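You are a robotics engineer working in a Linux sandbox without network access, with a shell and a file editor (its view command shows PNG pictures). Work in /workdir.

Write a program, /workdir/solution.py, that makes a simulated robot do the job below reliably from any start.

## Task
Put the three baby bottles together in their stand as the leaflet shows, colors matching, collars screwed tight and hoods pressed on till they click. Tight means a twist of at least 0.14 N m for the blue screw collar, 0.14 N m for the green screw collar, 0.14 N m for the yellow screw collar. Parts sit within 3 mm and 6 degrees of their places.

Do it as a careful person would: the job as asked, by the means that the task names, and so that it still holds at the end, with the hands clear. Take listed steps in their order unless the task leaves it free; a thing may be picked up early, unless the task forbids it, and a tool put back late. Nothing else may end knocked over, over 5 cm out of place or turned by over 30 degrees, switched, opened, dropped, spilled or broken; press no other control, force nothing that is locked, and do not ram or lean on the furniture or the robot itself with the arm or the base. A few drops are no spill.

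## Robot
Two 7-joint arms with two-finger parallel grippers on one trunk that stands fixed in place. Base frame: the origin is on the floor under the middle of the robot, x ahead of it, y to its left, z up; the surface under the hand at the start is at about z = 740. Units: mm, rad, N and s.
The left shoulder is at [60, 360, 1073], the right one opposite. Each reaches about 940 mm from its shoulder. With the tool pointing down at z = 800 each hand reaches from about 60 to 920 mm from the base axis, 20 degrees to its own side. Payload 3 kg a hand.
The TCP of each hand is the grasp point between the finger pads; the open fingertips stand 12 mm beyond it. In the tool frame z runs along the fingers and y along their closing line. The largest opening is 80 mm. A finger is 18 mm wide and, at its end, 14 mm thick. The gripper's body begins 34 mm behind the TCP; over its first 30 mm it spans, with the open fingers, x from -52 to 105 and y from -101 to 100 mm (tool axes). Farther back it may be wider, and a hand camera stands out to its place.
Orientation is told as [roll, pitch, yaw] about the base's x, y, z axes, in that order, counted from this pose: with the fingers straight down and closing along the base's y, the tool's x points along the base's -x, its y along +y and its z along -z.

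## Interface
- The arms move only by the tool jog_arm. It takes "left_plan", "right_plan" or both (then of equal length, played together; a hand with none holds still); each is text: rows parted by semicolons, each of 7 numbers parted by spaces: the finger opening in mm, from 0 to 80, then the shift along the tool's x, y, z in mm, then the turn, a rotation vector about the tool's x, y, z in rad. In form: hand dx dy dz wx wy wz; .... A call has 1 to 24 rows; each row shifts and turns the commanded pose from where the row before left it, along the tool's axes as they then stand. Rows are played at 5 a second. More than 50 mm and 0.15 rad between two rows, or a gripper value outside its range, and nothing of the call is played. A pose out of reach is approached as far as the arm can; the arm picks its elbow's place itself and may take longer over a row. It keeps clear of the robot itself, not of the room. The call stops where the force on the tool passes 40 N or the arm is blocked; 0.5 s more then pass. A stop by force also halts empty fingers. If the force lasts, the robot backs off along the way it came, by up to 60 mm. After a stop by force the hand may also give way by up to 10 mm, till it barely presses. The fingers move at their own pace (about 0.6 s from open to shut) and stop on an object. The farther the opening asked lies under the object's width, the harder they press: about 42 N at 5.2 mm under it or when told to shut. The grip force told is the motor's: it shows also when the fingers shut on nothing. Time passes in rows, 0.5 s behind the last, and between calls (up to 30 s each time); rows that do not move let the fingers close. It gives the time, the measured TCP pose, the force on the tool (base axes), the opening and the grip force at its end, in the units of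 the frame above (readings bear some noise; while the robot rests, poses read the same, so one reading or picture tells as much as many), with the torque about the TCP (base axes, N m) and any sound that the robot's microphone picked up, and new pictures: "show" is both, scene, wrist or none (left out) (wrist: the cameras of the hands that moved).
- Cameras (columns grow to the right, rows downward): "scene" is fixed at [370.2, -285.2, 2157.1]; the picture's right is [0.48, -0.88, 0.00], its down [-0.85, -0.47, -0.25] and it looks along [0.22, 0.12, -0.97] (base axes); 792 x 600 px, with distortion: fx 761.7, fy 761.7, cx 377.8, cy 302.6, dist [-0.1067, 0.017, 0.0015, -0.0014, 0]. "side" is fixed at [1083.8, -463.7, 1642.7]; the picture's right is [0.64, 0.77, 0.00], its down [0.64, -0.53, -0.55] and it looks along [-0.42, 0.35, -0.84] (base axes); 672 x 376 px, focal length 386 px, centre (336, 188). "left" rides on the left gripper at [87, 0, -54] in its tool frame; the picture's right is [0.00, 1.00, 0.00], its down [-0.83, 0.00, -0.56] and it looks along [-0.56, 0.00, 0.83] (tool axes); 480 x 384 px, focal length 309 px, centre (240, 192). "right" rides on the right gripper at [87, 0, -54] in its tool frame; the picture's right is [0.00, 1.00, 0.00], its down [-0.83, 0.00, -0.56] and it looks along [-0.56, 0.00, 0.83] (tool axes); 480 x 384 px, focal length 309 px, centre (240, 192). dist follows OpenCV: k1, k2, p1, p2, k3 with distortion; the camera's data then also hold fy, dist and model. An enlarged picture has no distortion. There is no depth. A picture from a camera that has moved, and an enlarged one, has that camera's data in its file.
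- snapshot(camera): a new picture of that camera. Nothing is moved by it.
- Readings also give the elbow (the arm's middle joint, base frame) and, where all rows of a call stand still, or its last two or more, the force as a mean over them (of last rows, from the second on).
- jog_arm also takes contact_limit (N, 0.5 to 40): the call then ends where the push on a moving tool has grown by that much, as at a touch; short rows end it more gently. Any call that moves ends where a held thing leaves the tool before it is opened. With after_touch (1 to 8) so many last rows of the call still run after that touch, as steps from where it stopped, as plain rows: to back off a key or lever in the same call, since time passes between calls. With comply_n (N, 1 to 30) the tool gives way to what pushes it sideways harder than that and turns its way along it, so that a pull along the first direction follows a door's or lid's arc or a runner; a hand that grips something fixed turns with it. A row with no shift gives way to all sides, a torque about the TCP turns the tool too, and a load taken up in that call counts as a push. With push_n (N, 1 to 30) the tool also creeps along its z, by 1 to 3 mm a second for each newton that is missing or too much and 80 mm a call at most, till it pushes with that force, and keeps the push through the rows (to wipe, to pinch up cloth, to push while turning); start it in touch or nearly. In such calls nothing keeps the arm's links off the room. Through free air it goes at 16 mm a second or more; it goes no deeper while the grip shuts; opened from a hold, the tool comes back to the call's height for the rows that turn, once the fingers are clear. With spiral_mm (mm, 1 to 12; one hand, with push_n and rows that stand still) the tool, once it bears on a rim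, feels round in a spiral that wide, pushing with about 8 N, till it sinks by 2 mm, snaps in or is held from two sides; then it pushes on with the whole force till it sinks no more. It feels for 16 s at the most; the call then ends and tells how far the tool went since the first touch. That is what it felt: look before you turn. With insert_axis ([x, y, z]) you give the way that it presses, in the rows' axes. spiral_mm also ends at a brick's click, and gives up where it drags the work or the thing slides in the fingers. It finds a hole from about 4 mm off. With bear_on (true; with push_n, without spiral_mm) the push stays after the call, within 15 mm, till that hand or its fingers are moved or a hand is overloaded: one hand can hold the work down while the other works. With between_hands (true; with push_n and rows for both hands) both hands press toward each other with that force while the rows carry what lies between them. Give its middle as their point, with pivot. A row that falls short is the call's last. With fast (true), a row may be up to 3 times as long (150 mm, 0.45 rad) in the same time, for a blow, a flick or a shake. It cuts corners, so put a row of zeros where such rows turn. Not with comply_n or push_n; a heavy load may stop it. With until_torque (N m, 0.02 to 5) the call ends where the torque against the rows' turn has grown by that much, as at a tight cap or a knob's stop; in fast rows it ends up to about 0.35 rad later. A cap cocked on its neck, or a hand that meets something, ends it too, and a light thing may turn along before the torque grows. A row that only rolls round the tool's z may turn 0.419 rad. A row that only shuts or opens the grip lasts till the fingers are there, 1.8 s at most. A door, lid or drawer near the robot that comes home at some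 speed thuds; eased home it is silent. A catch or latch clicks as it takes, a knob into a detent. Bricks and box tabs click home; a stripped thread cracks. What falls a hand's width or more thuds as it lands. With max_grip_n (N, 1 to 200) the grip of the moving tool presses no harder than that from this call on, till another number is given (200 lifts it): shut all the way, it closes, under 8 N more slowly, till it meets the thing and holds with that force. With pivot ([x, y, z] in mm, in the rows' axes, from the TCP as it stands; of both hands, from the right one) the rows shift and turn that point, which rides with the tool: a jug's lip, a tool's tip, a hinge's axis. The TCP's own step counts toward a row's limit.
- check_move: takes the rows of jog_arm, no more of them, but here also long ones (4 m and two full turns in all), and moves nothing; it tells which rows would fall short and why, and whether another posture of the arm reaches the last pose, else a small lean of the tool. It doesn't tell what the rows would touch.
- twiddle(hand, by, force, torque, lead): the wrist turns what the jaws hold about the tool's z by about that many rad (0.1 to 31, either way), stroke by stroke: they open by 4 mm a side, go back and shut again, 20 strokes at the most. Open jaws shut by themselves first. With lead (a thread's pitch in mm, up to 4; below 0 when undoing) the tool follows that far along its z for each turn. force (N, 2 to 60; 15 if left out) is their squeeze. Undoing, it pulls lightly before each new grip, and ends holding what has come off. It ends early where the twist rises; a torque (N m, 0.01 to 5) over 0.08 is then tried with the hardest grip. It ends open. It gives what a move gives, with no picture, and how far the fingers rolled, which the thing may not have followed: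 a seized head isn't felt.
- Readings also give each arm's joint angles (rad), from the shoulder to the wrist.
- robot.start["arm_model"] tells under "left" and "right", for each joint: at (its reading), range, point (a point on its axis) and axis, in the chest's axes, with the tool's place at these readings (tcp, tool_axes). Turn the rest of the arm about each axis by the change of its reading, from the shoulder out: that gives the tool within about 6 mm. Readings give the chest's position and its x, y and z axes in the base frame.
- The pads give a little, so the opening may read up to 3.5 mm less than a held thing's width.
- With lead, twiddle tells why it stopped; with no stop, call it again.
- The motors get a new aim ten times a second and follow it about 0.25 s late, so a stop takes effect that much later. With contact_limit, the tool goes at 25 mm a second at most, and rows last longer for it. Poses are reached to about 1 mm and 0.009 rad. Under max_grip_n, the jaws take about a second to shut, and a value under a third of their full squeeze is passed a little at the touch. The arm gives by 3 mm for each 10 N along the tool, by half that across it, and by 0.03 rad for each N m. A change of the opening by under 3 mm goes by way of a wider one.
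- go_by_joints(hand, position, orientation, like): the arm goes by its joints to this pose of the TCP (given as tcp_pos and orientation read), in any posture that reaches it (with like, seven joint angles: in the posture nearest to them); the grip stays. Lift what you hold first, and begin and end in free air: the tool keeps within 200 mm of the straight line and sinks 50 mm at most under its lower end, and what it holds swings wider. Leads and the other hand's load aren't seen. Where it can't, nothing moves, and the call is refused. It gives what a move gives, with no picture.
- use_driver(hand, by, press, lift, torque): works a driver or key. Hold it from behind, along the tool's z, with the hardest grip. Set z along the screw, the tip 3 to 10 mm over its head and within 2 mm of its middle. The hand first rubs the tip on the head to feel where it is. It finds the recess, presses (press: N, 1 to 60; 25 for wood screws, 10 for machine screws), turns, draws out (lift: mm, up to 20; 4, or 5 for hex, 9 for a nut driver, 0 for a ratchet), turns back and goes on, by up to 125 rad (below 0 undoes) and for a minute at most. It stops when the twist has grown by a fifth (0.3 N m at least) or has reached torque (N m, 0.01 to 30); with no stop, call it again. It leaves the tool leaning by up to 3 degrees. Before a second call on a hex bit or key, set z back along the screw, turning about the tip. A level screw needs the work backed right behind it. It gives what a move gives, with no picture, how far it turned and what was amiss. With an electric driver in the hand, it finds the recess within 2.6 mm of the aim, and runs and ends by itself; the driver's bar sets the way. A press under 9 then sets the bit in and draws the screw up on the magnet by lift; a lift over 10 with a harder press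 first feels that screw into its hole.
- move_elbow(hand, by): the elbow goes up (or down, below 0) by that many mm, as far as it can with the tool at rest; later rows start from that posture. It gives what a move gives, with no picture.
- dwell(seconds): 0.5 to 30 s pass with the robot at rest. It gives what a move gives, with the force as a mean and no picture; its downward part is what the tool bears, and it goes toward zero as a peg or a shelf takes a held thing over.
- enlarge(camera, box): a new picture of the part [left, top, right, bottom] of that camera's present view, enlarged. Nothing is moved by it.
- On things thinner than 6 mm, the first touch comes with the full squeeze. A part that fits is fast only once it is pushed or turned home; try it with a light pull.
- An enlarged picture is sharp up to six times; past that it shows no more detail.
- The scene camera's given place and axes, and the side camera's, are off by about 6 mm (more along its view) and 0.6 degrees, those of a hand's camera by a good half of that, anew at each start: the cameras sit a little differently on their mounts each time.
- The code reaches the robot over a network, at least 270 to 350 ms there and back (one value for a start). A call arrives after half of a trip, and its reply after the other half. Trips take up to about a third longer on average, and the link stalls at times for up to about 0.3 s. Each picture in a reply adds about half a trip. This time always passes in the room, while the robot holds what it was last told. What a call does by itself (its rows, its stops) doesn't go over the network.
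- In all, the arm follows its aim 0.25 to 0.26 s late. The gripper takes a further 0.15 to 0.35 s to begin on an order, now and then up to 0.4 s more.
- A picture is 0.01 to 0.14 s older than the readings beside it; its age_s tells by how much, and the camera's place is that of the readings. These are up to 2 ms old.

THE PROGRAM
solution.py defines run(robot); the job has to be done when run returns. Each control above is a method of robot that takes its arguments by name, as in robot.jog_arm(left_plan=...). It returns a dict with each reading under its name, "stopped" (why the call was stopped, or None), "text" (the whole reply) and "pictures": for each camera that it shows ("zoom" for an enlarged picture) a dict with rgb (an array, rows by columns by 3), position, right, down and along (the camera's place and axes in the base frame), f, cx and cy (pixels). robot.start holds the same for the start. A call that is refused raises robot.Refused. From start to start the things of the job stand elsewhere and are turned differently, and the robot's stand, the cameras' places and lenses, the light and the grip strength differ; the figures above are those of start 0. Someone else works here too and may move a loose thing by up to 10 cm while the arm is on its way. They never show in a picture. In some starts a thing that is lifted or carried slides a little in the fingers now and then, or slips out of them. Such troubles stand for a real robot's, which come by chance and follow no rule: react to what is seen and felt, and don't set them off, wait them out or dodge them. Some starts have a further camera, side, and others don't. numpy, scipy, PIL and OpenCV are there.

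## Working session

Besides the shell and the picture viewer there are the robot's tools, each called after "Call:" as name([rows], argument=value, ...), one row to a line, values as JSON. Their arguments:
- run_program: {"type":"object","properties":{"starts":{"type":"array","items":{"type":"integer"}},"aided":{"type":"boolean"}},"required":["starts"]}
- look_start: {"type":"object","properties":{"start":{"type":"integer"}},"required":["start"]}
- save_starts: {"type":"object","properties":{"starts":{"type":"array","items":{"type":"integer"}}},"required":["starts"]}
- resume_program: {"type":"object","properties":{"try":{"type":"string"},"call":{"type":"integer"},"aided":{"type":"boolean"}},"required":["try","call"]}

Start 0 reads:
clock: 0.0
left_tcp_pos: [545.6, 244.4, 1026.6]
left_orientation: [0.0, 0.0, 0.0]
left_contact_force: [0.6, 0.1, 0.3]
left_torque: [0.01, 0.01, 0.0]
left_width: 79.8
left_gripper_force: 0.0
left_joint angles: [0.143, -0.093, 0.091, 2.299, 0.01, 0.935, 0.227]
left_elbow: [109.1, 344.4, 1394.9]
right_tcp_pos: [548.5, -233.3, 1033.9]
right_orientation: [0.0, 0.0, 0.0]
right_contact_force: [0.3, -0.9, 0.4]
right_torque: [0.0, 0.0, -0.02]
right_width: 80.2
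right_gripper_force: 0.1
right_joint angles: [0.162, -0.086, 0.091, 2.269, 0.009, 0.956, 0.246]
right_elbow: [113.0, -344.8, 1394.2]
chest position: [-0.1, 0.0, 1073.2]
chest axes: [[1.0, 0.0, 0.0], [0.0, 1.0, 0.0], [0.0, 0.0, 1.0]]
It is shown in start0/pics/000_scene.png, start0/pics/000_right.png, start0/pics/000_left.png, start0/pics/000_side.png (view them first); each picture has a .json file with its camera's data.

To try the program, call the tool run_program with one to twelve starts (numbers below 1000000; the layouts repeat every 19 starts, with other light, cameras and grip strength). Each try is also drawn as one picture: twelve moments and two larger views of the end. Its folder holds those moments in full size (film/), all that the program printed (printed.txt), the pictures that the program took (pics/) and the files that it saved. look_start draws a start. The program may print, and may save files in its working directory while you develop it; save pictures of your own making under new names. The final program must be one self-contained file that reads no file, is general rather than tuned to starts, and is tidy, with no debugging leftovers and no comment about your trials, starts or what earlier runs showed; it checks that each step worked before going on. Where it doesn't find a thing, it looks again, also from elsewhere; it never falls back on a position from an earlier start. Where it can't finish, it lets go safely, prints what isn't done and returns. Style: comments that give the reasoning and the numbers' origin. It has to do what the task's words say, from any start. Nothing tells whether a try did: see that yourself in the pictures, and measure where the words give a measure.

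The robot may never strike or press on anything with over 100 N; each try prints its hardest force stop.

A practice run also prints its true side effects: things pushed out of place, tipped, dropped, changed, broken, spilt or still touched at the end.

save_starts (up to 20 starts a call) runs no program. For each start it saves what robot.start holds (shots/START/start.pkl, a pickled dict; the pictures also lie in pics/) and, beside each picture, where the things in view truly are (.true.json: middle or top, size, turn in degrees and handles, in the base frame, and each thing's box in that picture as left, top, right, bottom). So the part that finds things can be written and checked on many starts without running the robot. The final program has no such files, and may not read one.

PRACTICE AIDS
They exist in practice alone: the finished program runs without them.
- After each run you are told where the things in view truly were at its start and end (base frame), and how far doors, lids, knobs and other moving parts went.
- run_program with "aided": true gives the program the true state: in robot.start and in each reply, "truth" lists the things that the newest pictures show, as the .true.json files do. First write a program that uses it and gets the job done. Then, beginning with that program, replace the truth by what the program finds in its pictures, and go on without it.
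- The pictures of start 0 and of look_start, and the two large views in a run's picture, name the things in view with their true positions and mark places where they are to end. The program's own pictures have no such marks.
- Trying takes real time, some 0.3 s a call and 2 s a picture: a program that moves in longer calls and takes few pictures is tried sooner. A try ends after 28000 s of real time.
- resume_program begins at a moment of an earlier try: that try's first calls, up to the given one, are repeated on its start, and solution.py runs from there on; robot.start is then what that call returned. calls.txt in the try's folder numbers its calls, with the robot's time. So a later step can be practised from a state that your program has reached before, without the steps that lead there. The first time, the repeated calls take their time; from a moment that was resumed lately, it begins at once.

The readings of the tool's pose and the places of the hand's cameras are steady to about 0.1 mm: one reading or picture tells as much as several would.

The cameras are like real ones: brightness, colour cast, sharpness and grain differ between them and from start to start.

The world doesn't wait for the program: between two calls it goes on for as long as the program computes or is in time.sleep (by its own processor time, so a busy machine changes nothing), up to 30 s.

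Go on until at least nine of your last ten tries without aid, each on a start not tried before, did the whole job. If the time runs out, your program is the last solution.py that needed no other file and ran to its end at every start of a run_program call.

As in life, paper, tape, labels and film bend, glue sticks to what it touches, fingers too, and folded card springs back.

```bash
cd /workdir; ls -laR . | head -60; cat start0/pics/*.json; nproc; free -g; python3 -V
```

```text
.:
total 16
drwxr-xr-x  4 agent agent 4096 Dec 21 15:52 .
drwxr-xr-x 22 root  root  4096 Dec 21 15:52 ..
drwxr-xr-x  2 agent agent 4096 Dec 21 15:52 pics
drwxr-xr-x  3 agent agent 4096 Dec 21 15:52 start0

./pics:
total 8
drwxr-xr-x 2 agent agent 4096 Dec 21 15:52 .
drwxr-xr-x 4 agent agent 4096 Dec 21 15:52 ..

./start0:
total 12
drwxr-xr-x 3 agent agent 4096 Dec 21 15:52 .
drwxr-xr-x 4 agent agent 4096 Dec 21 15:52 ..
drwxr-xr-x 2 agent agent 4096 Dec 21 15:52 pics

./start0/pics:
total 1460
drwxr-xr-x 2 agent agent   4096 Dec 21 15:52 .
drwxr-xr-x 3 agent agent   4096 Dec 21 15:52 ..
-rw-r--r-- 1 agent agent    195 Jan  1  1970 000_left.json
-rw-r--r-- 1 agent agent 229664 Jan  1  1970 000_left.png
-rw-r--r-- 1 agent agent    191 Jan  1  1970 000_right.json
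-rw-r--r-- 1 agent agent 229214 Jan  1  1970 000_right.png
-rw-r--r-- 1 agent agent    274 Jan  1  1970 000_scene.json
-rw-r--r-- 1 agent agent 631991 Jan  1  1970 000_scene.png
-rw-r--r-- 1 agent agent    195 Jan  1  1970 000_side.json
-rw-r--r-- 1 agent agent 370484 Jan  1  1970 000_side.png
{"position": [458.8, 243.7, 1080.4], "right": [0.0006, 1.0, -0.0006], "down": [0.8276, -0.0001, 0.5612], "along": [0.5612, -0.0009, -0.8276], "f": 309.0, "cx": 240.0, "cy": 192.0, "age_s": 0.097}{"position": [461.9, -233.1, 1088.0], "right": [0.0007, 1.0, -0.001], "down": [0.8276, 0.0, 0.5613], "along": [0.5613, -0.0012, -0.8276], "f": 309.0, "cx": 240.0, "cy": 192.0, "age_s": 0.097}{"position": [370.2, -285.2, 2157.1], "right": [0.4835, -0.8754, 0.0], "down": [-0.8465, -0.4675, -0.2546], "along": [0.2229, 0.1231, -0.967], "f": 761.7, "cx": 377.8, "cy": 302.6, "fy": 761.7, "dist": [-0.1067, 0.017, 0.0015, -0.0014, 0], "model": "radial", "age_s": 0.097}{"position": [1083.8, -463.7, 1642.7], "right": [0.6388, 0.7694, 0.0], "down": [0.644, -0.5347, -0.547], "along": [-0.4209, 0.3495, -0.8371], "f": 385.9, "cx": 336.0, "cy": 188.0, "age_s": 0.086}2
               total        used        free      shared  buff/cache   available
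Mem:               3           0           3           0           0           3
Swap:              0           0           0
Python 3.13.15
```

View /workdir/start0/pics/000_scene.png

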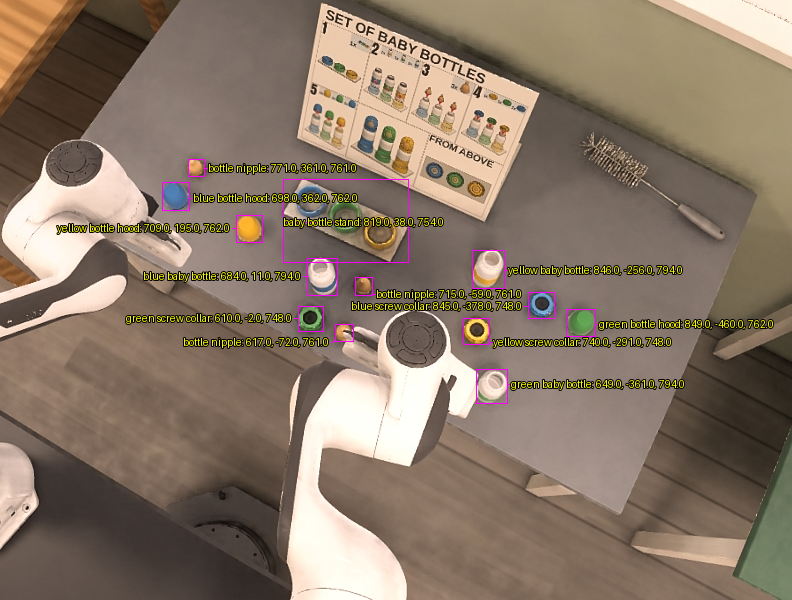

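View /workdir/start0/pics/000_right.png

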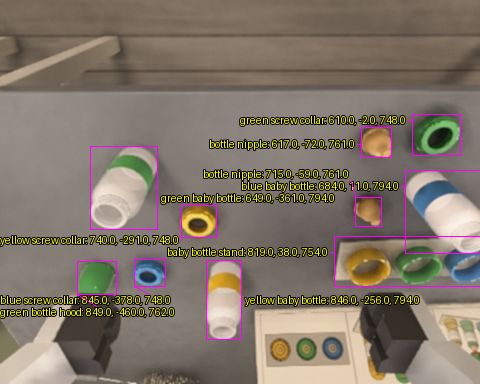

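View /workdir/start0/pics/000_left.png

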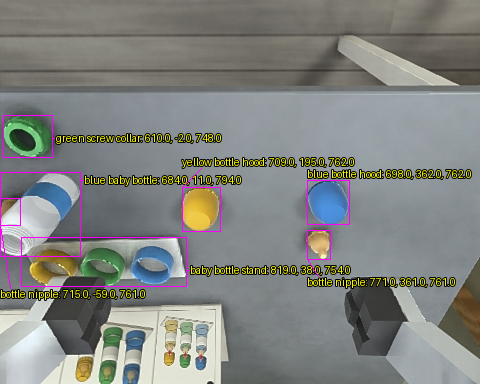

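View /workdir/start0/pics/000_side.png

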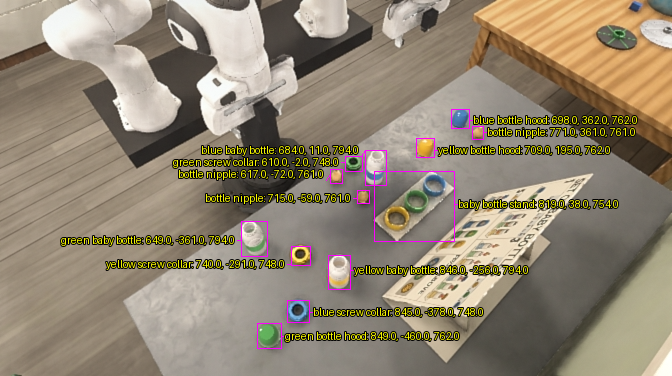

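Call:
save_starts(starts=[0,1,2,3,4,5,6,7,8,9,10,11,12,13,14,15,16,17,18])

```text
shots/0: start.pkl, pics/000_scene.true.json, pics/000_right.true.json, pics/000_left.true.json, pics/000_side.true.json
shots/1: start.pkl, pics/000_scene.true.json, pics/000_right.true.json, pics/000_left.true.json, pics/000_side.true.json
shots/2: start.pkl, pics/000_scene.true.json, pics/000_right.true.json, pics/000_left.true.json, pics/000_side.true.json
shots/3: start.pkl, pics/000_scene.true.json, pics/000_right.true.json, pics/000_left.true.json, pics/000_side.true.json
shots/4: start.pkl, pics/000_scene.true.json, pics/000_right.true.json, pics/000_left.true.json, pics/000_side.true.json
shots/5: start.pkl, pics/000_scene.true.json, pics/000_right.true.json, pics/000_left.true.json, pics/000_side.true.json
shots/6: start.pkl, pics/000_scene.true.json, pics/000_right.true.json, pics/000_left.true.json, pics/000_side.true.json
shots/7: start.pkl, pics/000_scene.true.json, pics/000_right.true.json, pics/000_left.true.json, pics/000_side.true.json
shots/8: start.pkl, pics/000_scene.true.json, pics/000_right.true.json, pics/000_left.true.json, pics/000_side.true.json
shots/9: start.pkl, pics/000_scene.true.json, pics/000_right.true.json, pics/000_left.true.json, pics/000_side.true.json
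shots/10: start.pkl, pics/000_scene.true.json, pics/000_right.true.json, pics/000_left.true.json, pics/000_side.true.json
shots/11: start.pkl, pics/000_scene.true.json, pics/000_right.true.json, pics/000_left.true.json, pics/000_side.true.json
shots/12: start.pkl, pics/000_scene.true.json, pics/000_right.true.json, pics/000_left.true.json, pics/000_side.true.json
shots/13: start.pkl, pics/000_scene.true.json, pics/000_right.true.json, pics/000_left.true.json, pics/000_side.true.json
shots/14: start.pkl, pics/000_scene.true.json, pics/000_right.true.json, pics/000_left.true.json, pics/000_side.true.json
shots/15: start.pkl, pics/000_scene.true.json, pics/000_right.true.json, pics/000_left.true.json, pics/000_side.true.json
shots/16: start.pkl, pics/000_scene.true.json, pics/000_right.true.json, pics/000_left.true.json, pics/000_side.true.json
shots/17: start.pkl, pics/000_scene.true.json, pics/000_right.true.json, pics/000_left.true.json, pics/000_side.true.json
shots/18: start.pkl, pics/000_scene.true.json, pics/000_right.true.json, pics/000_left.true.json, pics/000_side.true.json
```

```bash
cd /workdir; cat > solution.py <<'E'
import numpy as np
from PIL import Image
def run(robot):
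    print({k:v for k,v in robot.start.items() if k not in('pictures',)})
    r=robot.enlarge(camera='scene',box=[290,0,550,230])
    print(r['text'])
    r=robot.enlarge(camera='scene',box=[295,20,425,120])
    r=robot.enlarge(camera='scene',box=[410,50,540,150])
    r=robot.enlarge(camera='scene',box=[295,80,425,180])
    r=robot.enlarge(camera='scene',box=[410,125,540,225])
    r=robot.enlarge(camera='scene',box=[280,170,410,270])
    r=robot.enlarge(camera='scene',box=[280,250,410,350])
    r=robot.enlarge(camera='scene',box=[460,245,600,350])
    r=robot.enlarge(camera='right',box=[340,100,480,212])
    r=robot.enlarge(camera='right',box=[80,140,240,300])
    print({k:v for k,v in r.items() if k not in('pictures',)})
    print({k:(v if k!='rgb' else v.shape) for k,v in r['pictures']['zoom'].items()})
E
```

```text
(no output)
```

Call:
run_program(starts=[0], aided=true)

```text
start 0: the program ran to its end; ended at 6 s after 10 calls; force stops 0; side effects: none; picture: runs/002_start0/film.png
truly, at the start (base frame, mm): baby bottle stand middle [819.0, 38.0, 754.0], turned -87.0 degrees; blue baby bottle middle [684.0, 11.0, 794.0], turned 75.0 degrees; bottle nipple middle [771.0, 361.0, 761.0], turned 119.0 degrees; green baby bottle middle [649.0, -361.0, 794.0], turned 85.0 degrees; bottle nipple middle [617.0, -72.0, 761.0], turned -179.0 degrees; yellow baby bottle middle [846.0, -256.0, 794.0], turned 40.0 degrees; bottle nipple middle [715.0, -59.0, 761.0], turned -53.0 degrees; blue screw collar middle [845.0, -378.0, 748.0], turned 158.0 degrees; blue bottle hood middle [698.0, 362.0, 762.0], turned 64.0 degrees; green screw collar middle [610.0, -2.0, 748.0], turned 77.0 degrees; green bottle hood middle [849.0, -460.0, 762.0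], turned -156.0 degrees; yellow screw collar middle [740.0, -291.0, 748.0], turned 5.0 degrees; yellow bottle hood middle [709.0, 195.0, 762.0], turned 107.0 degrees
truly, at the end (base frame, mm): baby bottle stand middle [819.0, 38.0, 754.0], turned -87.0 degrees; blue baby bottle middle [684.0, 11.0, 794.0], turned 75.0 degrees; bottle nipple middle [771.0, 361.0, 761.0], turned 119.0 degrees; green baby bottle middle [649.0, -361.0, 794.0], turned 85.0 degrees; bottle nipple middle [617.0, -72.0, 761.0], turned -179.0 degrees; yellow baby bottle middle [846.0, -256.0, 794.0], turned 40.0 degrees; bottle nipple middle [715.0, -59.0, 761.0], turned -53.0 degrees; blue screw collar middle [845.0, -378.0, 748.0], turned 158.0 degrees; blue bottle hood middle [698.0, 362.0, 762.0], turned 64.0 degrees; green screw collar middle [610.0, -2.0, 748.0], turned 77.0 degrees; green bottle hood middle [849.0, -460.0, 762.0], turned -156.0 degrees; yellow screw collar middle [740.0, -291.0, 748.0], turned 5.0 degrees; yellow bottle hood middle [709.0, 195.0, 762.0], turned 107.0 degrees
False, False, False, False, False, False, False], 'tcp': [548.6, -233.2, -39.0], 'tool_axes': [[-1.0, -0.0001, 0.0], [-0.0001, 1.0, 0.0], [0.0, 0.0, -1.0]]}}}
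2.53 times; it has an f, cx and cy of its own
{'stopped': None, 'text': '2.40 times; it has an f, cx and cy of its own', '2.40 times; it has an f, cx and cy of its own': '', 'truth': [{'name': 'baby bottle stand', 'centre': [819.0, 38.0, 754.0], 'size': [236.0, 84.0, 28.0], 'yaw': -87.0, 'tilt': 0, 'foot_top_z': [740.0, 768.0]}, {'name': 'blue baby bottle', 'centre': [684.0, 11.0, 794.0], 'size': [49.0, 49.0, 108.0], 'yaw': 75.0, 'tilt': 0, 'foot_top_z': [740.0, 848.0]}, {'name': 'bottle nipple', 'centre': [771.0, 361.0, 761.0], 'size': [34.0, 34.0, 42.0], 'yaw': 119.0, 'tilt': 0, 'foot_top_z': [740.0, 782.0]}, {'name': 'green baby bottle', 'centre': [649.0, -361.0, 794.0], 'size': [49.0, 49.0, 108.0], 'yaw': 85.0, 'tilt': 0, 'foot_top_z': [740.0, 848.0]}, {'name': 'bottle nipple', 'centre': [617.0, -72.0, 761.0], 'size': [34.0, 34.0, 42.0], 'yaw': -179.0, 'tilt': 0, 'foot_top_z': [740.0, 782.0]}, {'name': 'yellow baby bottle', 'centre': [846.0, -256.0, 794.0], 'size': [49.0, 49.0, 108.0], 'yaw': 40.0, 'tilt': 0, 'foot_top_z': [740.0, 848.0]}, {'name': 'bottle nipple', 'centre': [715.0, -59.0, 761.0], 'size': [34.0, 34.0, 42.0], 'yaw': -53.0, 'tilt': 0, 'foot_top_z': [740.0, 782.0]}, {'name': 'blue screw collar', 'centre': [845.0, -378.0, 748.0], 'size': [48.0, 48.0, 16.0], 'yaw': 158.0, 'tilt': 0, 'foot_top_z': [740.0, 756.0]}, {'name': 'blue bottle hood', 'centre': [698.0, 362.0, 762.0], 'size': [49.0, 49.0, 44.0], 'yaw': 64.0, 'tilt': 0, 'foot_top_z': [740.0, 784.0]}, {'name': 'green screw collar', 'centre': [610.0, -2.0, 748.0], 'size': [48.0, 48.0, 16.0], 'yaw': 77.0, 'tilt': 0, 'foot_top_z': [740.0, 756.0]}, {'name': 'green bottle hood', 'centre': [849.0, -460.0, 762.0], 'size': [49.0, 49.0, 44.0], 'yaw': -156.0, 'tilt': 0, 'foot_top_z': [740.0, 784.0]}, {'name': 'yellow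 screw collar', 'centre': [740.0, -291.0, 748.0], 'size': [48.0, 48.0, 16.0], 'yaw': 5.0, 'tilt': 0, 'foot_top_z': [740.0, 756.0]}, {'name': 'yellow bottle hood', 'centre': [709.0, 195.0, 762.0], 'size': [49.0, 49.0, 44.0], 'yaw': 107.0, 'tilt': 0, 'foot_top_z': [740.0, 784.0]}]}
{'position': array([ 461.9, -233.1, 1088. ]), 'right': array([ 7.e-04,  1.e+00, -1.e-03]), 'down': array([0.8276, 0.    , 0.5613]), 'along': array([ 0.5613, -0.0012, -0.8276]), 'f': 741.5, 'cx': 432.0, 'cy': 124.8, 'age_s': 0.081, 'rgb': (384, 480, 3)}
```

```bash
cd /workdir; ls -R runs/002_start0; cat runs/002_start0/printed.txt | head -c 6000; cat runs/002_start0/calls.txt; cat shots/0/pics/000_scene.true.json
```

```text
runs/002_start0:
calls.txt
film
film.png
pics
printed.txt
solution.py

runs/002_start0/film:
00_0s.png
01_0s.png
02_0s.png
03_6s.png
04_6s.png
05_6s.png
06_6s.png
07_6s.png
08_6s.png
09_6s.png
10_6s.png
11_6s.png

runs/002_start0/pics:
000_left.json
000_left.png
000_right.json
000_right.png
000_scene.json
000_scene.png
000_side.json
000_side.png
001_zoom.json
001_zoom.png
002_zoom.json
002_zoom.png
003_zoom.json
003_zoom.png
004_zoom.json
004_zoom.png
005_zoom.json
005_zoom.png
006_zoom.json
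006_zoom.png
007_zoom.json
007_zoom.png
008_zoom.json
008_zoom.png
009_zoom.json
009_zoom.png
010_zoom.json
010_zoom.png
{'stopped': None, 'text': 'clock: 0.0\nleft_tcp_pos: [545.6, 244.4, 1026.6]\nleft_orientation: [0.0, 0.0, 0.0]\nleft_contact_force: [0.6, 0.1, 0.3]\nleft_torque: [0.01, 0.01, 0.0]\nleft_width: 79.8\nleft_gripper_force: 0.0\nleft_joint angles: [0.143, -0.093, 0.091, 2.299, 0.01, 0.935, 0.227]\nleft_elbow: [109.1, 344.4, 1394.9]\nright_tcp_pos: [548.5, -233.3, 1033.9]\nright_orientation: [0.0, 0.0, 0.0]\nright_contact_force: [0.3, -0.9, 0.4]\nright_torque: [0.0, 0.0, -0.02]\nright_width: 80.2\nright_gripper_force: 0.1\nright_joint angles: [0.162, -0.086, 0.091, 2.269, 0.009, 0.956, 0.246]\nright_elbow: [113.0, -344.8, 1394.2]\nchest position: [-0.1, 0.0, 1073.2]\nchest axes: [[1.0, 0.0, 0.0], [0.0, 1.0, 0.0], [0.0, 0.0, 1.0]]', 'clock': 0.0, 'left_tcp_pos': [545.6, 244.4, 1026.6], 'left_orientation': [0.0, 0.0, 0.0], 'left_contact_force': [0.6, 0.1, 0.3], 'left_torque': [0.01, 0.01, 0.0], 'left_width': 79.8, 'left_gripper_force': 0.0, 'left_joint angles': [0.143, -0.093, 0.091, 2.299, 0.01, 0.935, 0.227], 'left_elbow': [109.1, 344.4, 1394.9], 'right_tcp_pos': [548.5, -233.3, 1033.9], 'right_orientation': [0.0, 0.0, 0.0], 'right_contact_force': [0.3, -0.9, 0.4], 'right_torque': [0.0, 0.0, -0.02], 'right_width': 80.2, 'right_gripper_force': 0.1, 'right_joint angles': [0.162, -0.086, 0.091, 2.269, 0.009, 0.956, 0.246], 'right_elbow': [113.0, -344.8, 1394.2], 'chest position': [-0.1, 0.0, 1073.2], 'chest axes': [[1.0, 0.0, 0.0], [0.0, 1.0, 0.0], [0.0, 0.0, 1.0]], 'truth': [{'name': 'baby bottle stand', 'centre': [819.0, 38.0, 754.0], 'size': [236.0, 84.0, 28.0], 'yaw': -87.0, 'tilt': 0, 'foot_top_z': [740.0, 768.0]}, {'name': 'blue baby bottle', 'centre': [684.0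, 11.0, 794.0], 'size': [49.0, 49.0, 108.0], 'yaw': 75.0, 'tilt': 0, 'foot_top_z': [740.0, 848.0]}, {'name': 'bottle nipple', 'centre': [771.0, 361.0, 761.0], 'size': [34.0, 34.0, 42.0], 'yaw': 119.0, 'tilt': 0, 'foot_top_z': [740.0, 782.0]}, {'name': 'green baby bottle', 'centre': [649.0, -361.0, 794.0], 'size': [49.0, 49.0, 108.0], 'yaw': 85.0, 'tilt': 0, 'foot_top_z': [740.0, 848.0]}, {'name': 'bottle nipple', 'centre': [617.0, -72.0, 761.0], 'size': [34.0, 34.0, 42.0], 'yaw': -179.0, 'tilt': 0, 'foot_top_z': [740.0, 782.0]}, {'name': 'yellow baby bottle', 'centre': [846.0, -256.0, 794.0], 'size': [49.0, 49.0, 108.0], 'yaw': 40.0, 'tilt': 0, 'foot_top_z': [740.0, 848.0]}, {'name': 'bottle nipple', 'centre': [715.0, -59.0, 761.0], 'size': [34.0, 34.0, 42.0], 'yaw': -53.0, 'tilt': 0, 'foot_top_z': [740.0, 782.0]}, {'name': 'blue screw collar', 'centre': [845.0, -378.0, 748.0], 'size': [48.0, 48.0, 16.0], 'yaw': 158.0, 'tilt': 0, 'foot_top_z': [740.0, 756.0]}, {'name': 'blue bottle hood', 'centre': [698.0, 362.0, 762.0], 'size': [49.0, 49.0, 44.0], 'yaw': 64.0, 'tilt': 0, 'foot_top_z': [740.0, 784.0]}, {'name': 'green screw collar', 'centre': [610.0, -2.0, 748.0], 'size': [48.0, 48.0, 16.0], 'yaw': 77.0, 'tilt': 0, 'foot_top_z': [740.0, 756.0]}, {'name': 'green bottle hood', 'centre': [849.0, -460.0, 762.0], 'size': [49.0, 49.0, 44.0], 'yaw': -156.0, 'tilt': 0, 'foot_top_z': [740.0, 784.0]}, {'name': 'yellow screw collar', 'centre': [740.0, -291.0, 748.0], 'size': [48.0, 48.0, 16.0], 'yaw': 5.0, 'tilt': 0, 'foot_top_z': [740.0, 756.0]}, {'name': 'yellow bottle hood', 'centre': [709.0, 195.0, 762.0], 'size': [49.0, 49.0, 44.0], 'yaw': 107.0, 'tilt': 0, 'foot_top_z': [740.0, 784.0]}], 'arm_model': {'left': {'at': [0.14242, -0.0918, 0.09041, 2.29825, 0.01047, 0.9348, 0.22619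], 'range': [[-2.86234, 2.86234], [-1.72788, 1.72788], [-2.86234, 2.86234], [0.10472, 3.03687], [-2.86234, 2.86234], [-0.57596, 3.12414], [-3.64774, 2.07694]], 'point': [[60.0, 360.0, 0.0], [60.0, 360.0, 0.0], [31.3, 364.1, 314.7], [111.3, 345.1, 322.2], [459.9, 264.0, 160.5], [459.9, 264.0, 160.5], [545.6, 244.3, 53.5]], 'axis': [[0.0, 0.0, -1.0], [0.1419, 0.9899, 0.0], [0.0907, -0.013, -0.9958], [0.2302, 0.9731, 0.0083], [-0.7839, 0.1804, 0.594], [0.2242, 0.9745, -0.0001], [0.0, 0.0001, 1.0]], 'slides': [False, False, False, False, False, False, False], 'tcp': [545.6, 244.3, -46.5], 'tool_axes': [[-1.0, 0.0, 0.0], [0.0, 1.0, -0.0001], [0.0, -0.0001, -1.0]]}, 'right': {'at': [0.16144, -0.08517, 0.09111, 2.26963, 0.00942, 0.95679, 0.24662], 'range': [[-2.86234, 2.86234], [-1.72788, 1.72788], [-2.86234, 2.86234], [0.10472, 3.03687], [-2.86234, 2.86234], [-0.57596, 3.12414], [-3.64774, 2.07694]], 'point': [[60.0, -360.0, 0.0], [60.0, -360.0, 0.0], [33.5, -364.3, 314.9], [113.1, -343.8, 321.8], [463.3, -254.7, 168.0], [463.3, -254.7, 168.0], [548.6, -233.2, 61.0]], 'axis': [[0.0, 0.0, 1.0], [-0.1608, 0.987, 0.0], [-0.084, -0.0137, 0.9964], [-0.2496, 0.9683, -0.0077], [0.7926, 0.1997, -0.5762], [-0.2443, 0.9697, 0.0], [0.0, 0.0, -1.0]], 'slides': [False, False, False, False, False, False, False], 'tcp': [548.6, -233.2, -39.0], 'tool_axes': [[-1.0, -0.0001, 0.0], [-0.0001, 1.0, 0.0], [0.0, 0.0, -1.0]]}}}
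2.53 times; it has an f, cx and cy of its own
{'stopped': None, 'text': '2.40 times; it has an f, cx and cy of its own', '2.40 times; it has an f, cx and cy of its own': '', 'truth': [{'name': 'baby bottle stand', 'centre': [819.0, 38.0, 754.0], 'size': [236.0, 84.0, 28.0], 'yaw': -87.0, 'tilt': 0, 'foot_top_z': [740.0, 768.0]}, {'name': 'blue baby bottle', 'centre': [684.0, 11.0, 794.0], 'size': [49.0, 49.0, 108.0], 'yaw': 75.0, 'tilt': 0, 'foot_top_z': [740.0, 848.0]}, {'name': 'bottle nipple', 'centre': [771.0, 361.0, 761.0], 'size': [34.0, 34.0, 42.0], 'yaw': 119.0, 'tilt': 0, 'foot_top_z': [740.0, 782.0]}, {'name': 'green baby bottle', 'centre': [649.0, -361.0, 794.0], 'size': [49.0, 49.0, 108.0], 'yaw': 85.0, 'tilt': 0, 'foot_top_z': [740.0, 848.0]}, {'name': 'bottle nipple', 'centre': [617.0, -72.0, 761.0], 'size': [34.0, 34.0, 42.0], 'yaw': -179.0, 'tilt': 0, 'foot_top_z': [740.0, 782.0]}, {'name': 'yellow baby bottle', 'centre': [846.0, -256.0, 794.0], 'size': [49.0, 49.0, 108.0], 'yaw': 40.0, 'tilt': 0, 'foot_top_z': [740.0, 848.0]}, {'name': 'bottle nipple', 'cent1 0.3 s enlarge
2 0.8 s enlarge
3 1.4 s enlarge
4 2.0 s enlarge
5 2.6 s enlarge
6 3.2 s enlarge
7 3.8 s enlarge
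8 4.3 s enlarge
9 5.0 s enlarge
10 5.5 s enlarge
{"time_s": 0.0, "things": [{"name": "baby bottle stand", "centre": [819.0, 38.0, 754.0], "size": [236.0, 84.0, 28.0], "yaw": -87.0, "tilt": 0, "foot_top_z": [740.0, 768.0], "box": [283, 179, 408, 262]}, {"name": "blue baby bottle", "centre": [684.0, 11.0, 794.0], "size": [49.0, 49.0, 108.0], "yaw": 75.0, "tilt": 0, "foot_top_z": [740.0, 848.0], "box": [307, 258, 337, 295]}, {"name": "bottle nipple", "centre": [771.0, 361.0, 761.0], "size": [34.0, 34.0, 42.0], "yaw": 119.0, "tilt": 0, "foot_top_z": [740.0, 782.0], "box": [188, 159, 204, 176]}, {"name": "green baby bottle", "centre": [649.0, -361.0, 794.0], "size": [49.0, 49.0, 108.0], "yaw": 85.0, "tilt": 0, "foot_top_z": [740.0, 848.0], "box": [476, 369, 507, 403]}, {"name": "bottle nipple", "centre": [617.0, -72.0, 761.0], "size": [34.0, 34.0, 42.0], "yaw": -179.0, "tilt": 0, "foot_top_z": [740.0, 782.0], "box": [335, 324, 353, 341]}, {"name": "yellow baby bottle", "centre": [846.0, -256.0, 794.0], "size": [49.0, 49.0, 108.0], "yaw": 40.0, "tilt": 0, "foot_top_z": [740.0, 848.0], "box": [472, 250, 504, 288]}, {"name": "bottle nipple", "centre": [715.0, -59.0, 761.0], "size": [34.0, 34.0, 42.0], "yaw": -53.0, "tilt": 0, "foot_top_z": [740.0, 782.0], "box": [355, 277, 372, 295]}, {"name": "blue screw collar", "centre": [845.0, -378.0, 748.0], "size": [48.0, 48.0, 16.0], "yaw": 158.0, "tilt": 0, "foot_top_z": [740.0, 756.0], "box": [528, 292, 554, 318]}, {"name": "blue bottle hood", "centre": [698.0, 362.0, 762.0], "size": [49.0, 49.0, 44.0], "yaw": 64.0, "tilt": 0, "foot_top_z": [740.0, 784.0], "box": [162, 182, 189, 210]}, {"name": "green screw collar", "centre": [610.0, -2.0, 748.0], "size": [48.0, 48.0, 16.0], "yaw": 77.0, "tilt": 0, "foot_top_z": [740.0, 756.0], "box":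 [298, 306, 323, 331]}, {"name": "green bottle hood", "centre": [849.0, -460.0, 762.0], "size": [49.0, 49.0, 44.0], "yaw": -156.0, "tilt": 0, "foot_top_z": [740.0, 784.0], "box": [566, 309, 595, 336]}, {"name": "yellow screw collar", "centre": [740.0, -291.0, 748.0], "size": [48.0, 48.0, 16.0], "yaw": 5.0, "tilt": 0, "foot_top_z": [740.0, 756.0], "box": [463, 318, 489, 344]}, {"name": "yellow bottle hood", "centre": [709.0, 195.0, 762.0], "size": [49.0, 49.0, 44.0], "yaw": 107.0, "tilt": 0, "foot_top_z": [740.0, 784.0], "box": [236, 215, 262, 242]}]}
```

View /workdir/runs/002_start0/pics/001_zoom.png

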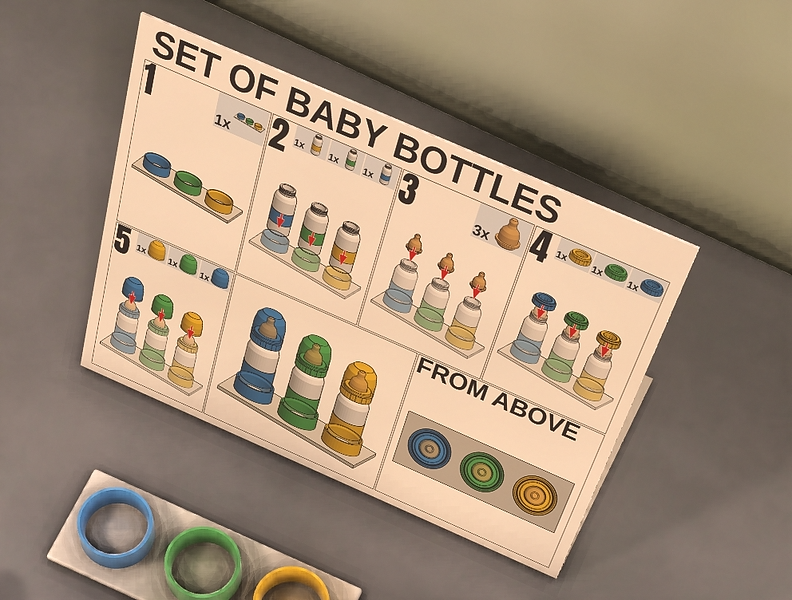

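View /workdir/runs/002_start0/pics/002_zoom.png

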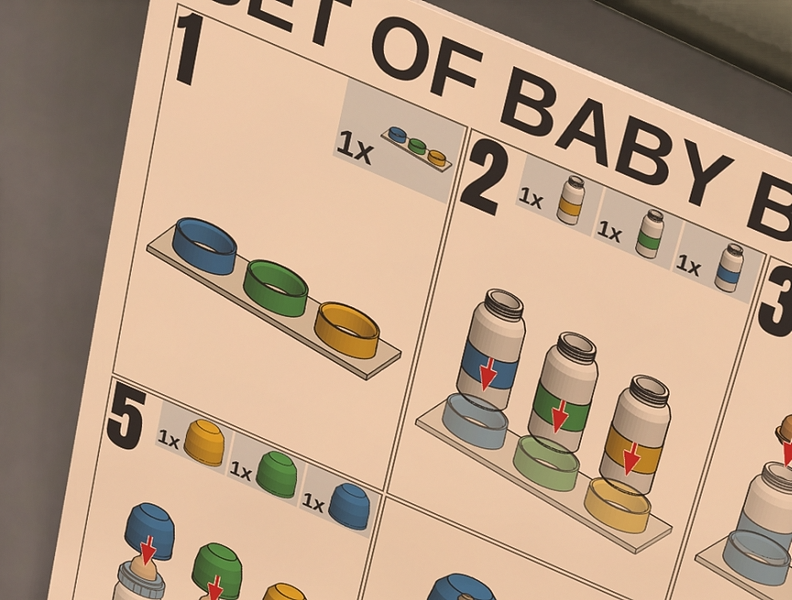

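View /workdir/runs/002_start0/pics/003_zoom.png

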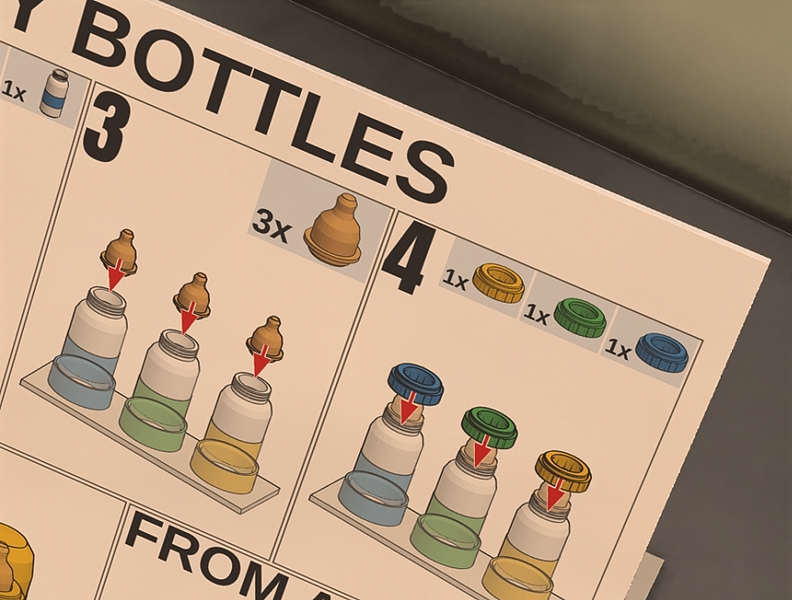

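View /workdir/runs/002_start0/pics/006_zoom.png

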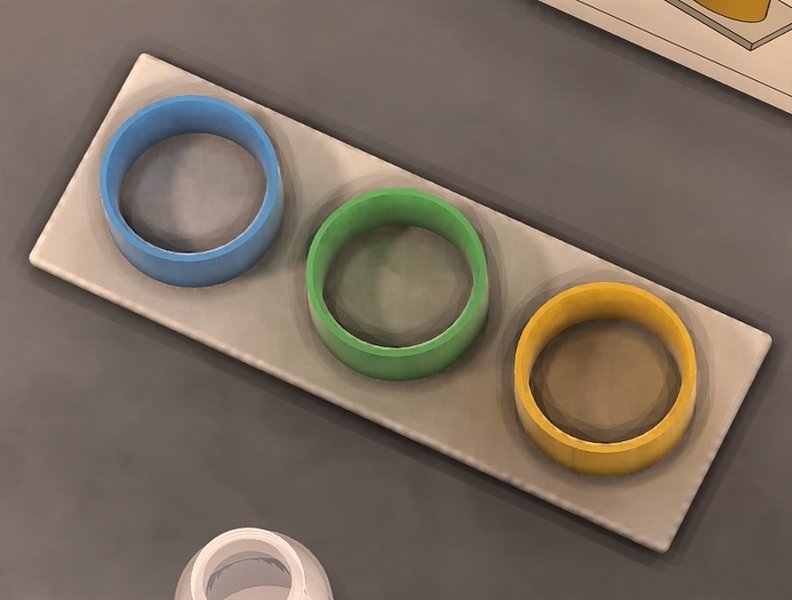

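View /workdir/runs/002_start0/pics/007_zoom.png

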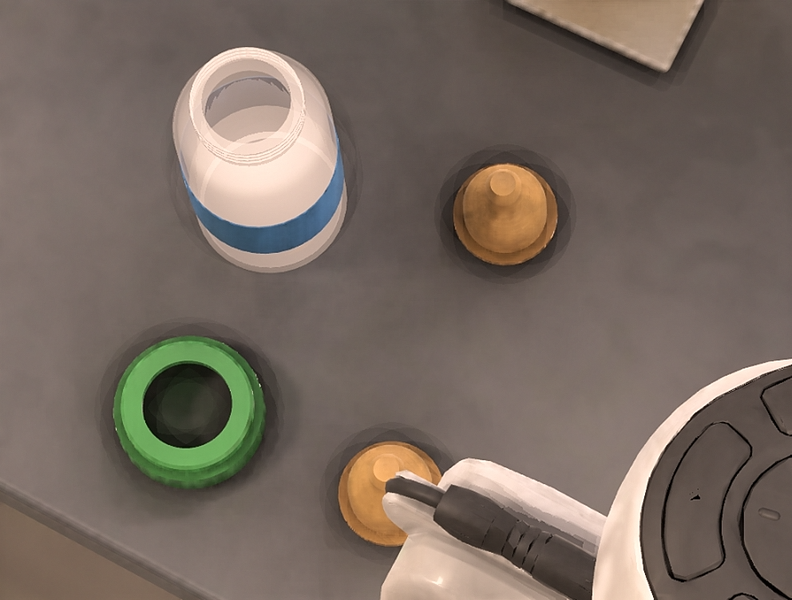

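View /workdir/runs/002_start0/film.png

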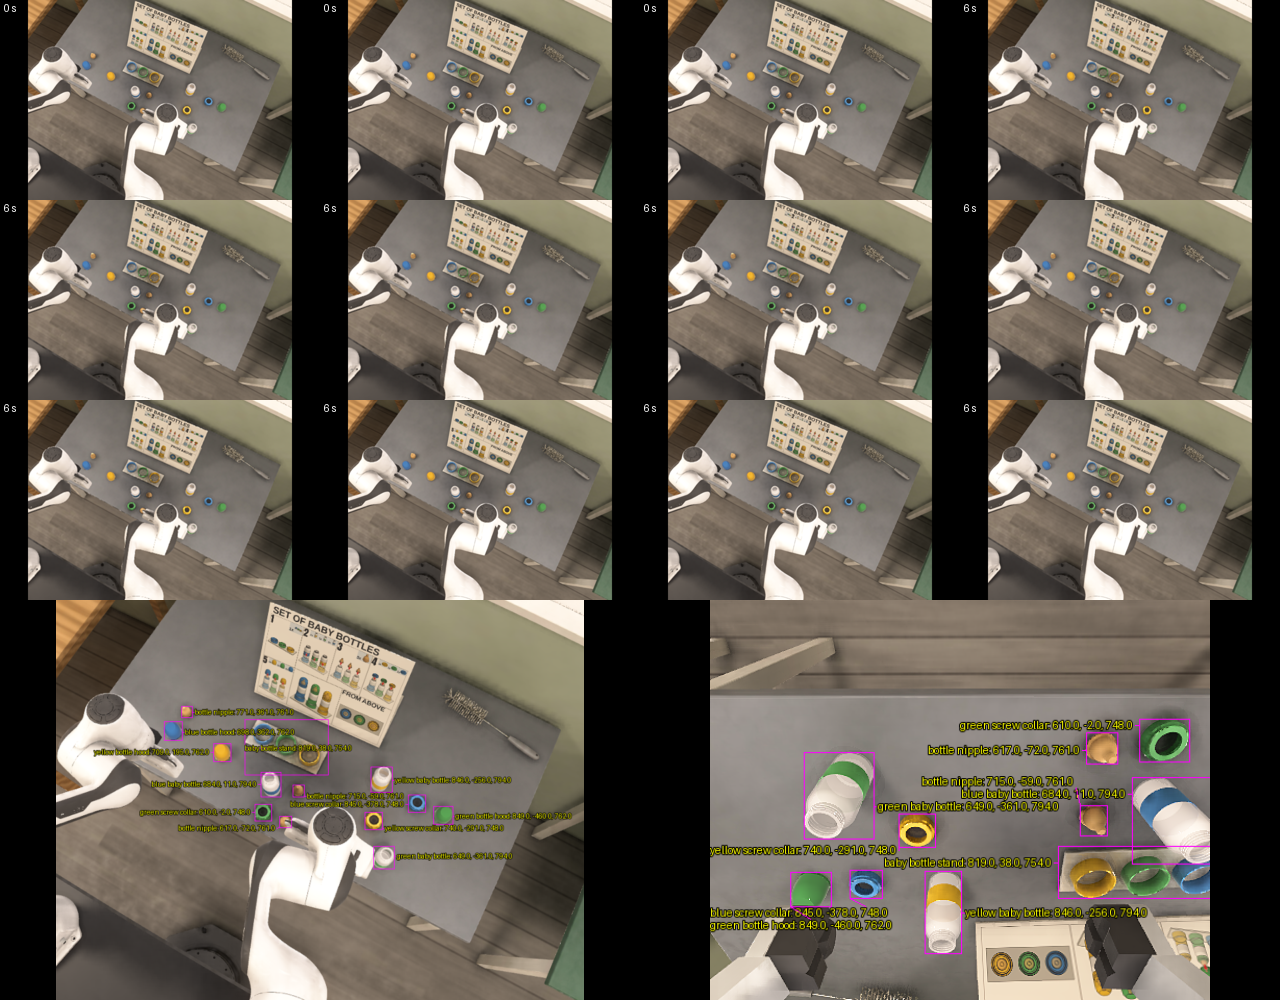

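```bash
cd /workdir; mkdir -p dev; cat > dev/mont.py <<'E'
import pickle,json,glob,numpy as np
from PIL import Image,ImageDraw
for g in range(0,19,6):
    W=Image.new('RGB',(660*3,500*2))
    for i,s in enumerate(range(g,min(g+6,19))):
        st=pickle.load(open(f'shots/{s}/start.pkl','rb'))
        im=Image.fromarray(st['pictures']['scene']['rgb']).resize((660,500))
        ImageDraw.Draw(im).text((5,5),str(s),fill='red')
        W.paste(im,(i%3*660,i//3*500))
    W.save(f'dev/m{g}.png')
for s in range(19):
    st=pickle.load(open(f'shots/{s}/start.pkl','rb'))
    T={}
    for f in glob.glob(f'shots/{s}/pics/*.true.json'):
        for t in json.load(open(f))['things']:
            T[(t['name'],tuple(t['centre']))]=t
    print(s,list(st['pictures']),st['left_tcp_pos'],st['right_tcp_pos'],st['chest position'],st['pictures']['scene']['position'], st['left_orientation'])
    for k,t in sorted(T.items()): print('   ',t['name'],t['centre'],t['size'],t['yaw'],t['tilt'],t['foot_top_z'])
E
python3 dev/mont.py > dev/truth.txt; grep -v '^   ' dev/truth.txt; grep stand dev/truth.txt; grep '^   ' dev/truth.txt | sed -E 's/\[[^]]*\] (\[[^]]*\]).* ([0-9.]+) (\[.*\])/\1 \2 \3/' | sort | uniq -c
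```

```text
0 ['scene', 'right', 'left', 'side'] [545.6, 244.4, 1026.6] [548.5, -233.3, 1033.9] [-0.1, 0.0, 1073.2] [ 370.2 -285.2 2157.1] [0.0, 0.0, 0.0]
1 ['scene', 'right', 'left', 'side'] [522.0, 217.9, 1011.4] [478.4, -210.2, 1081.7] [0.1, -0.2, 1072.9] [ 506.7 -211.2 1808.5] [0.0, 0.0, 0.0]
2 ['scene', 'right', 'left', 'side'] [507.8, 188.7, 1033.0] [557.5, -275.1, 979.6] [0.1, -0.2, 1073.1] [ 554.3 -263.7 1741.9] [0.0, 0.0, -0.002]
3 ['scene', 'right', 'left', 'side'] [639.6, 275.2, 1048.8] [570.7, -250.6, 1024.2] [0.1, 0.1, 1073.2] [ 172.3 -207.4 2096.6] [0.0, 0.0, 0.0]
4 ['scene', 'right', 'left', 'side'] [644.3, 141.2, 1056.4] [462.3, -252.5, 1046.0] [-0.2, -0.1, 1073.1] [ 434.2 -267.8 1798.5] [0.0, 0.0, 0.0]
5 ['scene', 'right', 'left', 'side'] [577.7, 258.9, 1044.2] [571.4, -132.6, 1061.0] [0.1, 0.1, 1073.0] [ 752.3 -218.9 1845.3] [0.0, 0.0, 0.0]
6 ['scene', 'right', 'left', 'side'] [642.9, 138.2, 1014.2] [335.3, -676.9, 1059.6] [-0.1, 0.0, 1073.1] [ 449.8 -361.1 1943.9] [0.0, 0.0, 0.0]
7 ['scene', 'right', 'left', 'side'] [582.1, 116.4, 1011.1] [504.3, -224.2, 1025.9] [-0.0, 0.0, 1073.1] [ 455.4 -368.2 1751.5] [0.0, 0.0, 0.0]
8 ['scene', 'right', 'left', 'side'] [609.4, 241.9, 1038.8] [547.2, -276.6, 1084.6] [-0.0, 0.0, 1073.1] [ 579.2 -286.  1799.9] [0.0, 0.0, 0.0]
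9 ['scene', 'right', 'left', 'side'] [599.8, 277.7, 981.1] [562.0, -259.7, 1022.2] [0.1, 0.2, 1073.0] [ 734.4  -85.3 1844.7] [0.0, 0.0, 0.0]
10 ['scene', 'right', 'left', 'side'] [560.2, 341.6, 1022.0] [652.9, -138.5, 1008.8] [-0.1, 0.0, 1072.9] [ 724.9    3.8 1875.5] [0.0, 0.0, 0.0]
11 ['scene', 'right', 'left', 'side'] [550.5, 197.2, 1008.6] [508.9, -203.2, 1068.9] [0.1, -0.0, 1072.9] [ 509.3 -240.6 1826.5] [0.0, 0.0, 0.0]
12 ['scene', 'right', 'left', 'side'] [501.6, 157.9, 1013.9] [593.2, -304.9, 1012.7] [0.1, -0.0, 1072.9] [ 346.5 -423.5 2207.5] [0.0, 0.0, 0.0]
13 ['scene', 'right', 'left', 'side'] [485.2, 228.6, 1070.9] [508.2, -133.6, 1021.2] [-0.1, 0.1, 1072.9] [ 487.   248.5 1737. ] [0.0, 0.0, 0.0]
14 ['scene', 'right', 'left', 'side'] [471.6, 222.7, 988.8] [643.6, -255.4, 977.6] [-0.1, 0.1, 1073.1] [ 723.2  -13.6 1821.5] [0.0, 0.0, 0.0]
15 ['scene', 'right', 'left', 'side'] [655.8, 221.3, 1004.0] [540.0, -255.1, 1013.0] [-0.1, 0.0, 1072.9] [ 459.1 -276.9 1818.3] [0.0, 0.0, 0.0]
16 ['scene', 'right', 'left', 'side'] [536.3, 328.0, 1066.8] [561.9, -193.5, 1057.5] [-0.1, -0.1, 1072.8] [ 829.4  159.5 1918.9] [0.0, 0.0, 0.0]
17 ['scene', 'right', 'left', 'side'] [491.7, 326.5, 996.0] [627.5, -198.8, 994.9] [0.1, -0.1, 1073.1] [ 433.   347.7 1747.4] [0.0, 0.0, 0.0]
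18 ['scene', 'right', 'left', 'side'] [508.4, 267.6, 977.1] [610.0, -180.0, 1071.7] [-0.1, -0.2, 1072.8] [ 429.6  292.3 1803. ] [0.0, 0.0, 0.0]
    baby bottle stand [819.0, 38.0, 754.0] [236.0, 84.0, 28.0] -87.0 0 [740.0, 768.0]
    baby bottle stand [698.0, -123.0, 754.0] [236.0, 84.0, 28.0] -89.0 0 [740.0, 768.0]
    baby bottle stand [755.0, -34.0, 754.0] [236.0, 84.0, 28.0] -94.0 0 [740.0, 768.0]
    baby bottle stand [707.0, -40.0, 754.0] [236.0, 84.0, 28.0] -103.0 0 [740.0, 768.0]
    baby bottle stand [747.0, -113.0, 754.0] [236.0, 84.0, 28.0] -102.0 0 [740.0, 768.0]
    baby bottle stand [815.0, -128.0, 754.0] [236.0, 84.0, 28.0] 95.0 0 [740.0, 768.0]
    baby bottle stand [791.0, -87.0, 754.0] [236.0, 84.0, 28.0] 40.0 0 [740.0, 768.0]
    baby bottle stand [726.0, -170.0, 754.0] [236.0, 84.0, 28.0] -94.0 0 [740.0, 768.0]
    baby bottle stand [825.0, -143.0, 754.0] [236.0, 84.0, 28.0] -98.0 0 [740.0, 768.0]
    baby bottle stand [800.0, 120.0, 754.0] [236.0, 84.0, 28.0] -86.0 0 [740.0, 768.0]
    baby bottle stand [755.0, 138.0, 754.0] [236.0, 84.0, 28.0] -93.0 0 [740.0, 768.0]
    baby bottle stand [737.0, -14.0, 754.0] [236.0, 84.0, 28.0] -90.0 0 [740.0, 768.0]
    baby bottle stand [700.0, -180.0, 754.0] [236.0, 84.0, 28.0] -90.0 0 [740.0, 768.0]
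    baby bottle stand [703.0, 18.0, 754.0] [236.0, 84.0, 28.0] -90.0 0 [740.0, 768.0]
    baby bottle stand [733.0, -69.0, 754.0] [236.0, 84.0, 28.0] -92.0 0 [740.0, 768.0]
    baby bottle stand [756.0, -77.0, 754.0] [236.0, 84.0, 28.0] -96.0 0 [740.0, 768.0]
    baby bottle stand [707.0, -30.0, 754.0] [236.0, 84.0, 28.0] -95.0 0 [740.0, 768.0]
    baby bottle stand [700.0, 20.0, 754.0] [236.0, 84.0, 28.0] -90.0 0 [740.0, 768.0]
    baby bottle stand [737.0, -6.0, 754.0] [236.0, 84.0, 28.0] -93.0 0 [740.0, 768.0]
     19     baby bottle stand [236.0, 84.0, 28.0] 0 [740.0, 768.0]
     19     blue baby bottle [49.0, 49.0, 108.0] 0 [740.0, 848.0]
     19     blue bottle hood [49.0, 49.0, 44.0] 0 [740.0, 784.0]
     19     blue screw collar [48.0, 48.0, 16.0] 0 [740.0, 756.0]
     57     bottle nipple [34.0, 34.0, 42.0] 0 [740.0, 782.0]
     19     green baby bottle [49.0, 49.0, 108.0] 0 [740.0, 848.0]
     19     green bottle hood [49.0, 49.0, 44.0] 0 [740.0, 784.0]
     19     green screw collar [48.0, 48.0, 16.0] 0 [740.0, 756.0]
      3     leaflet [420.0, 193.0, 265.0] 0 [740.0, 1005.0]
     19     yellow baby bottle [49.0, 49.0, 108.0] 0 [740.0, 848.0]
     19     yellow bottle hood [49.0, 49.0, 44.0] 0 [740.0, 784.0]
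     19     yellow screw collar [48.0, 48.0, 16.0] 0 [740.0, 756.0]
```

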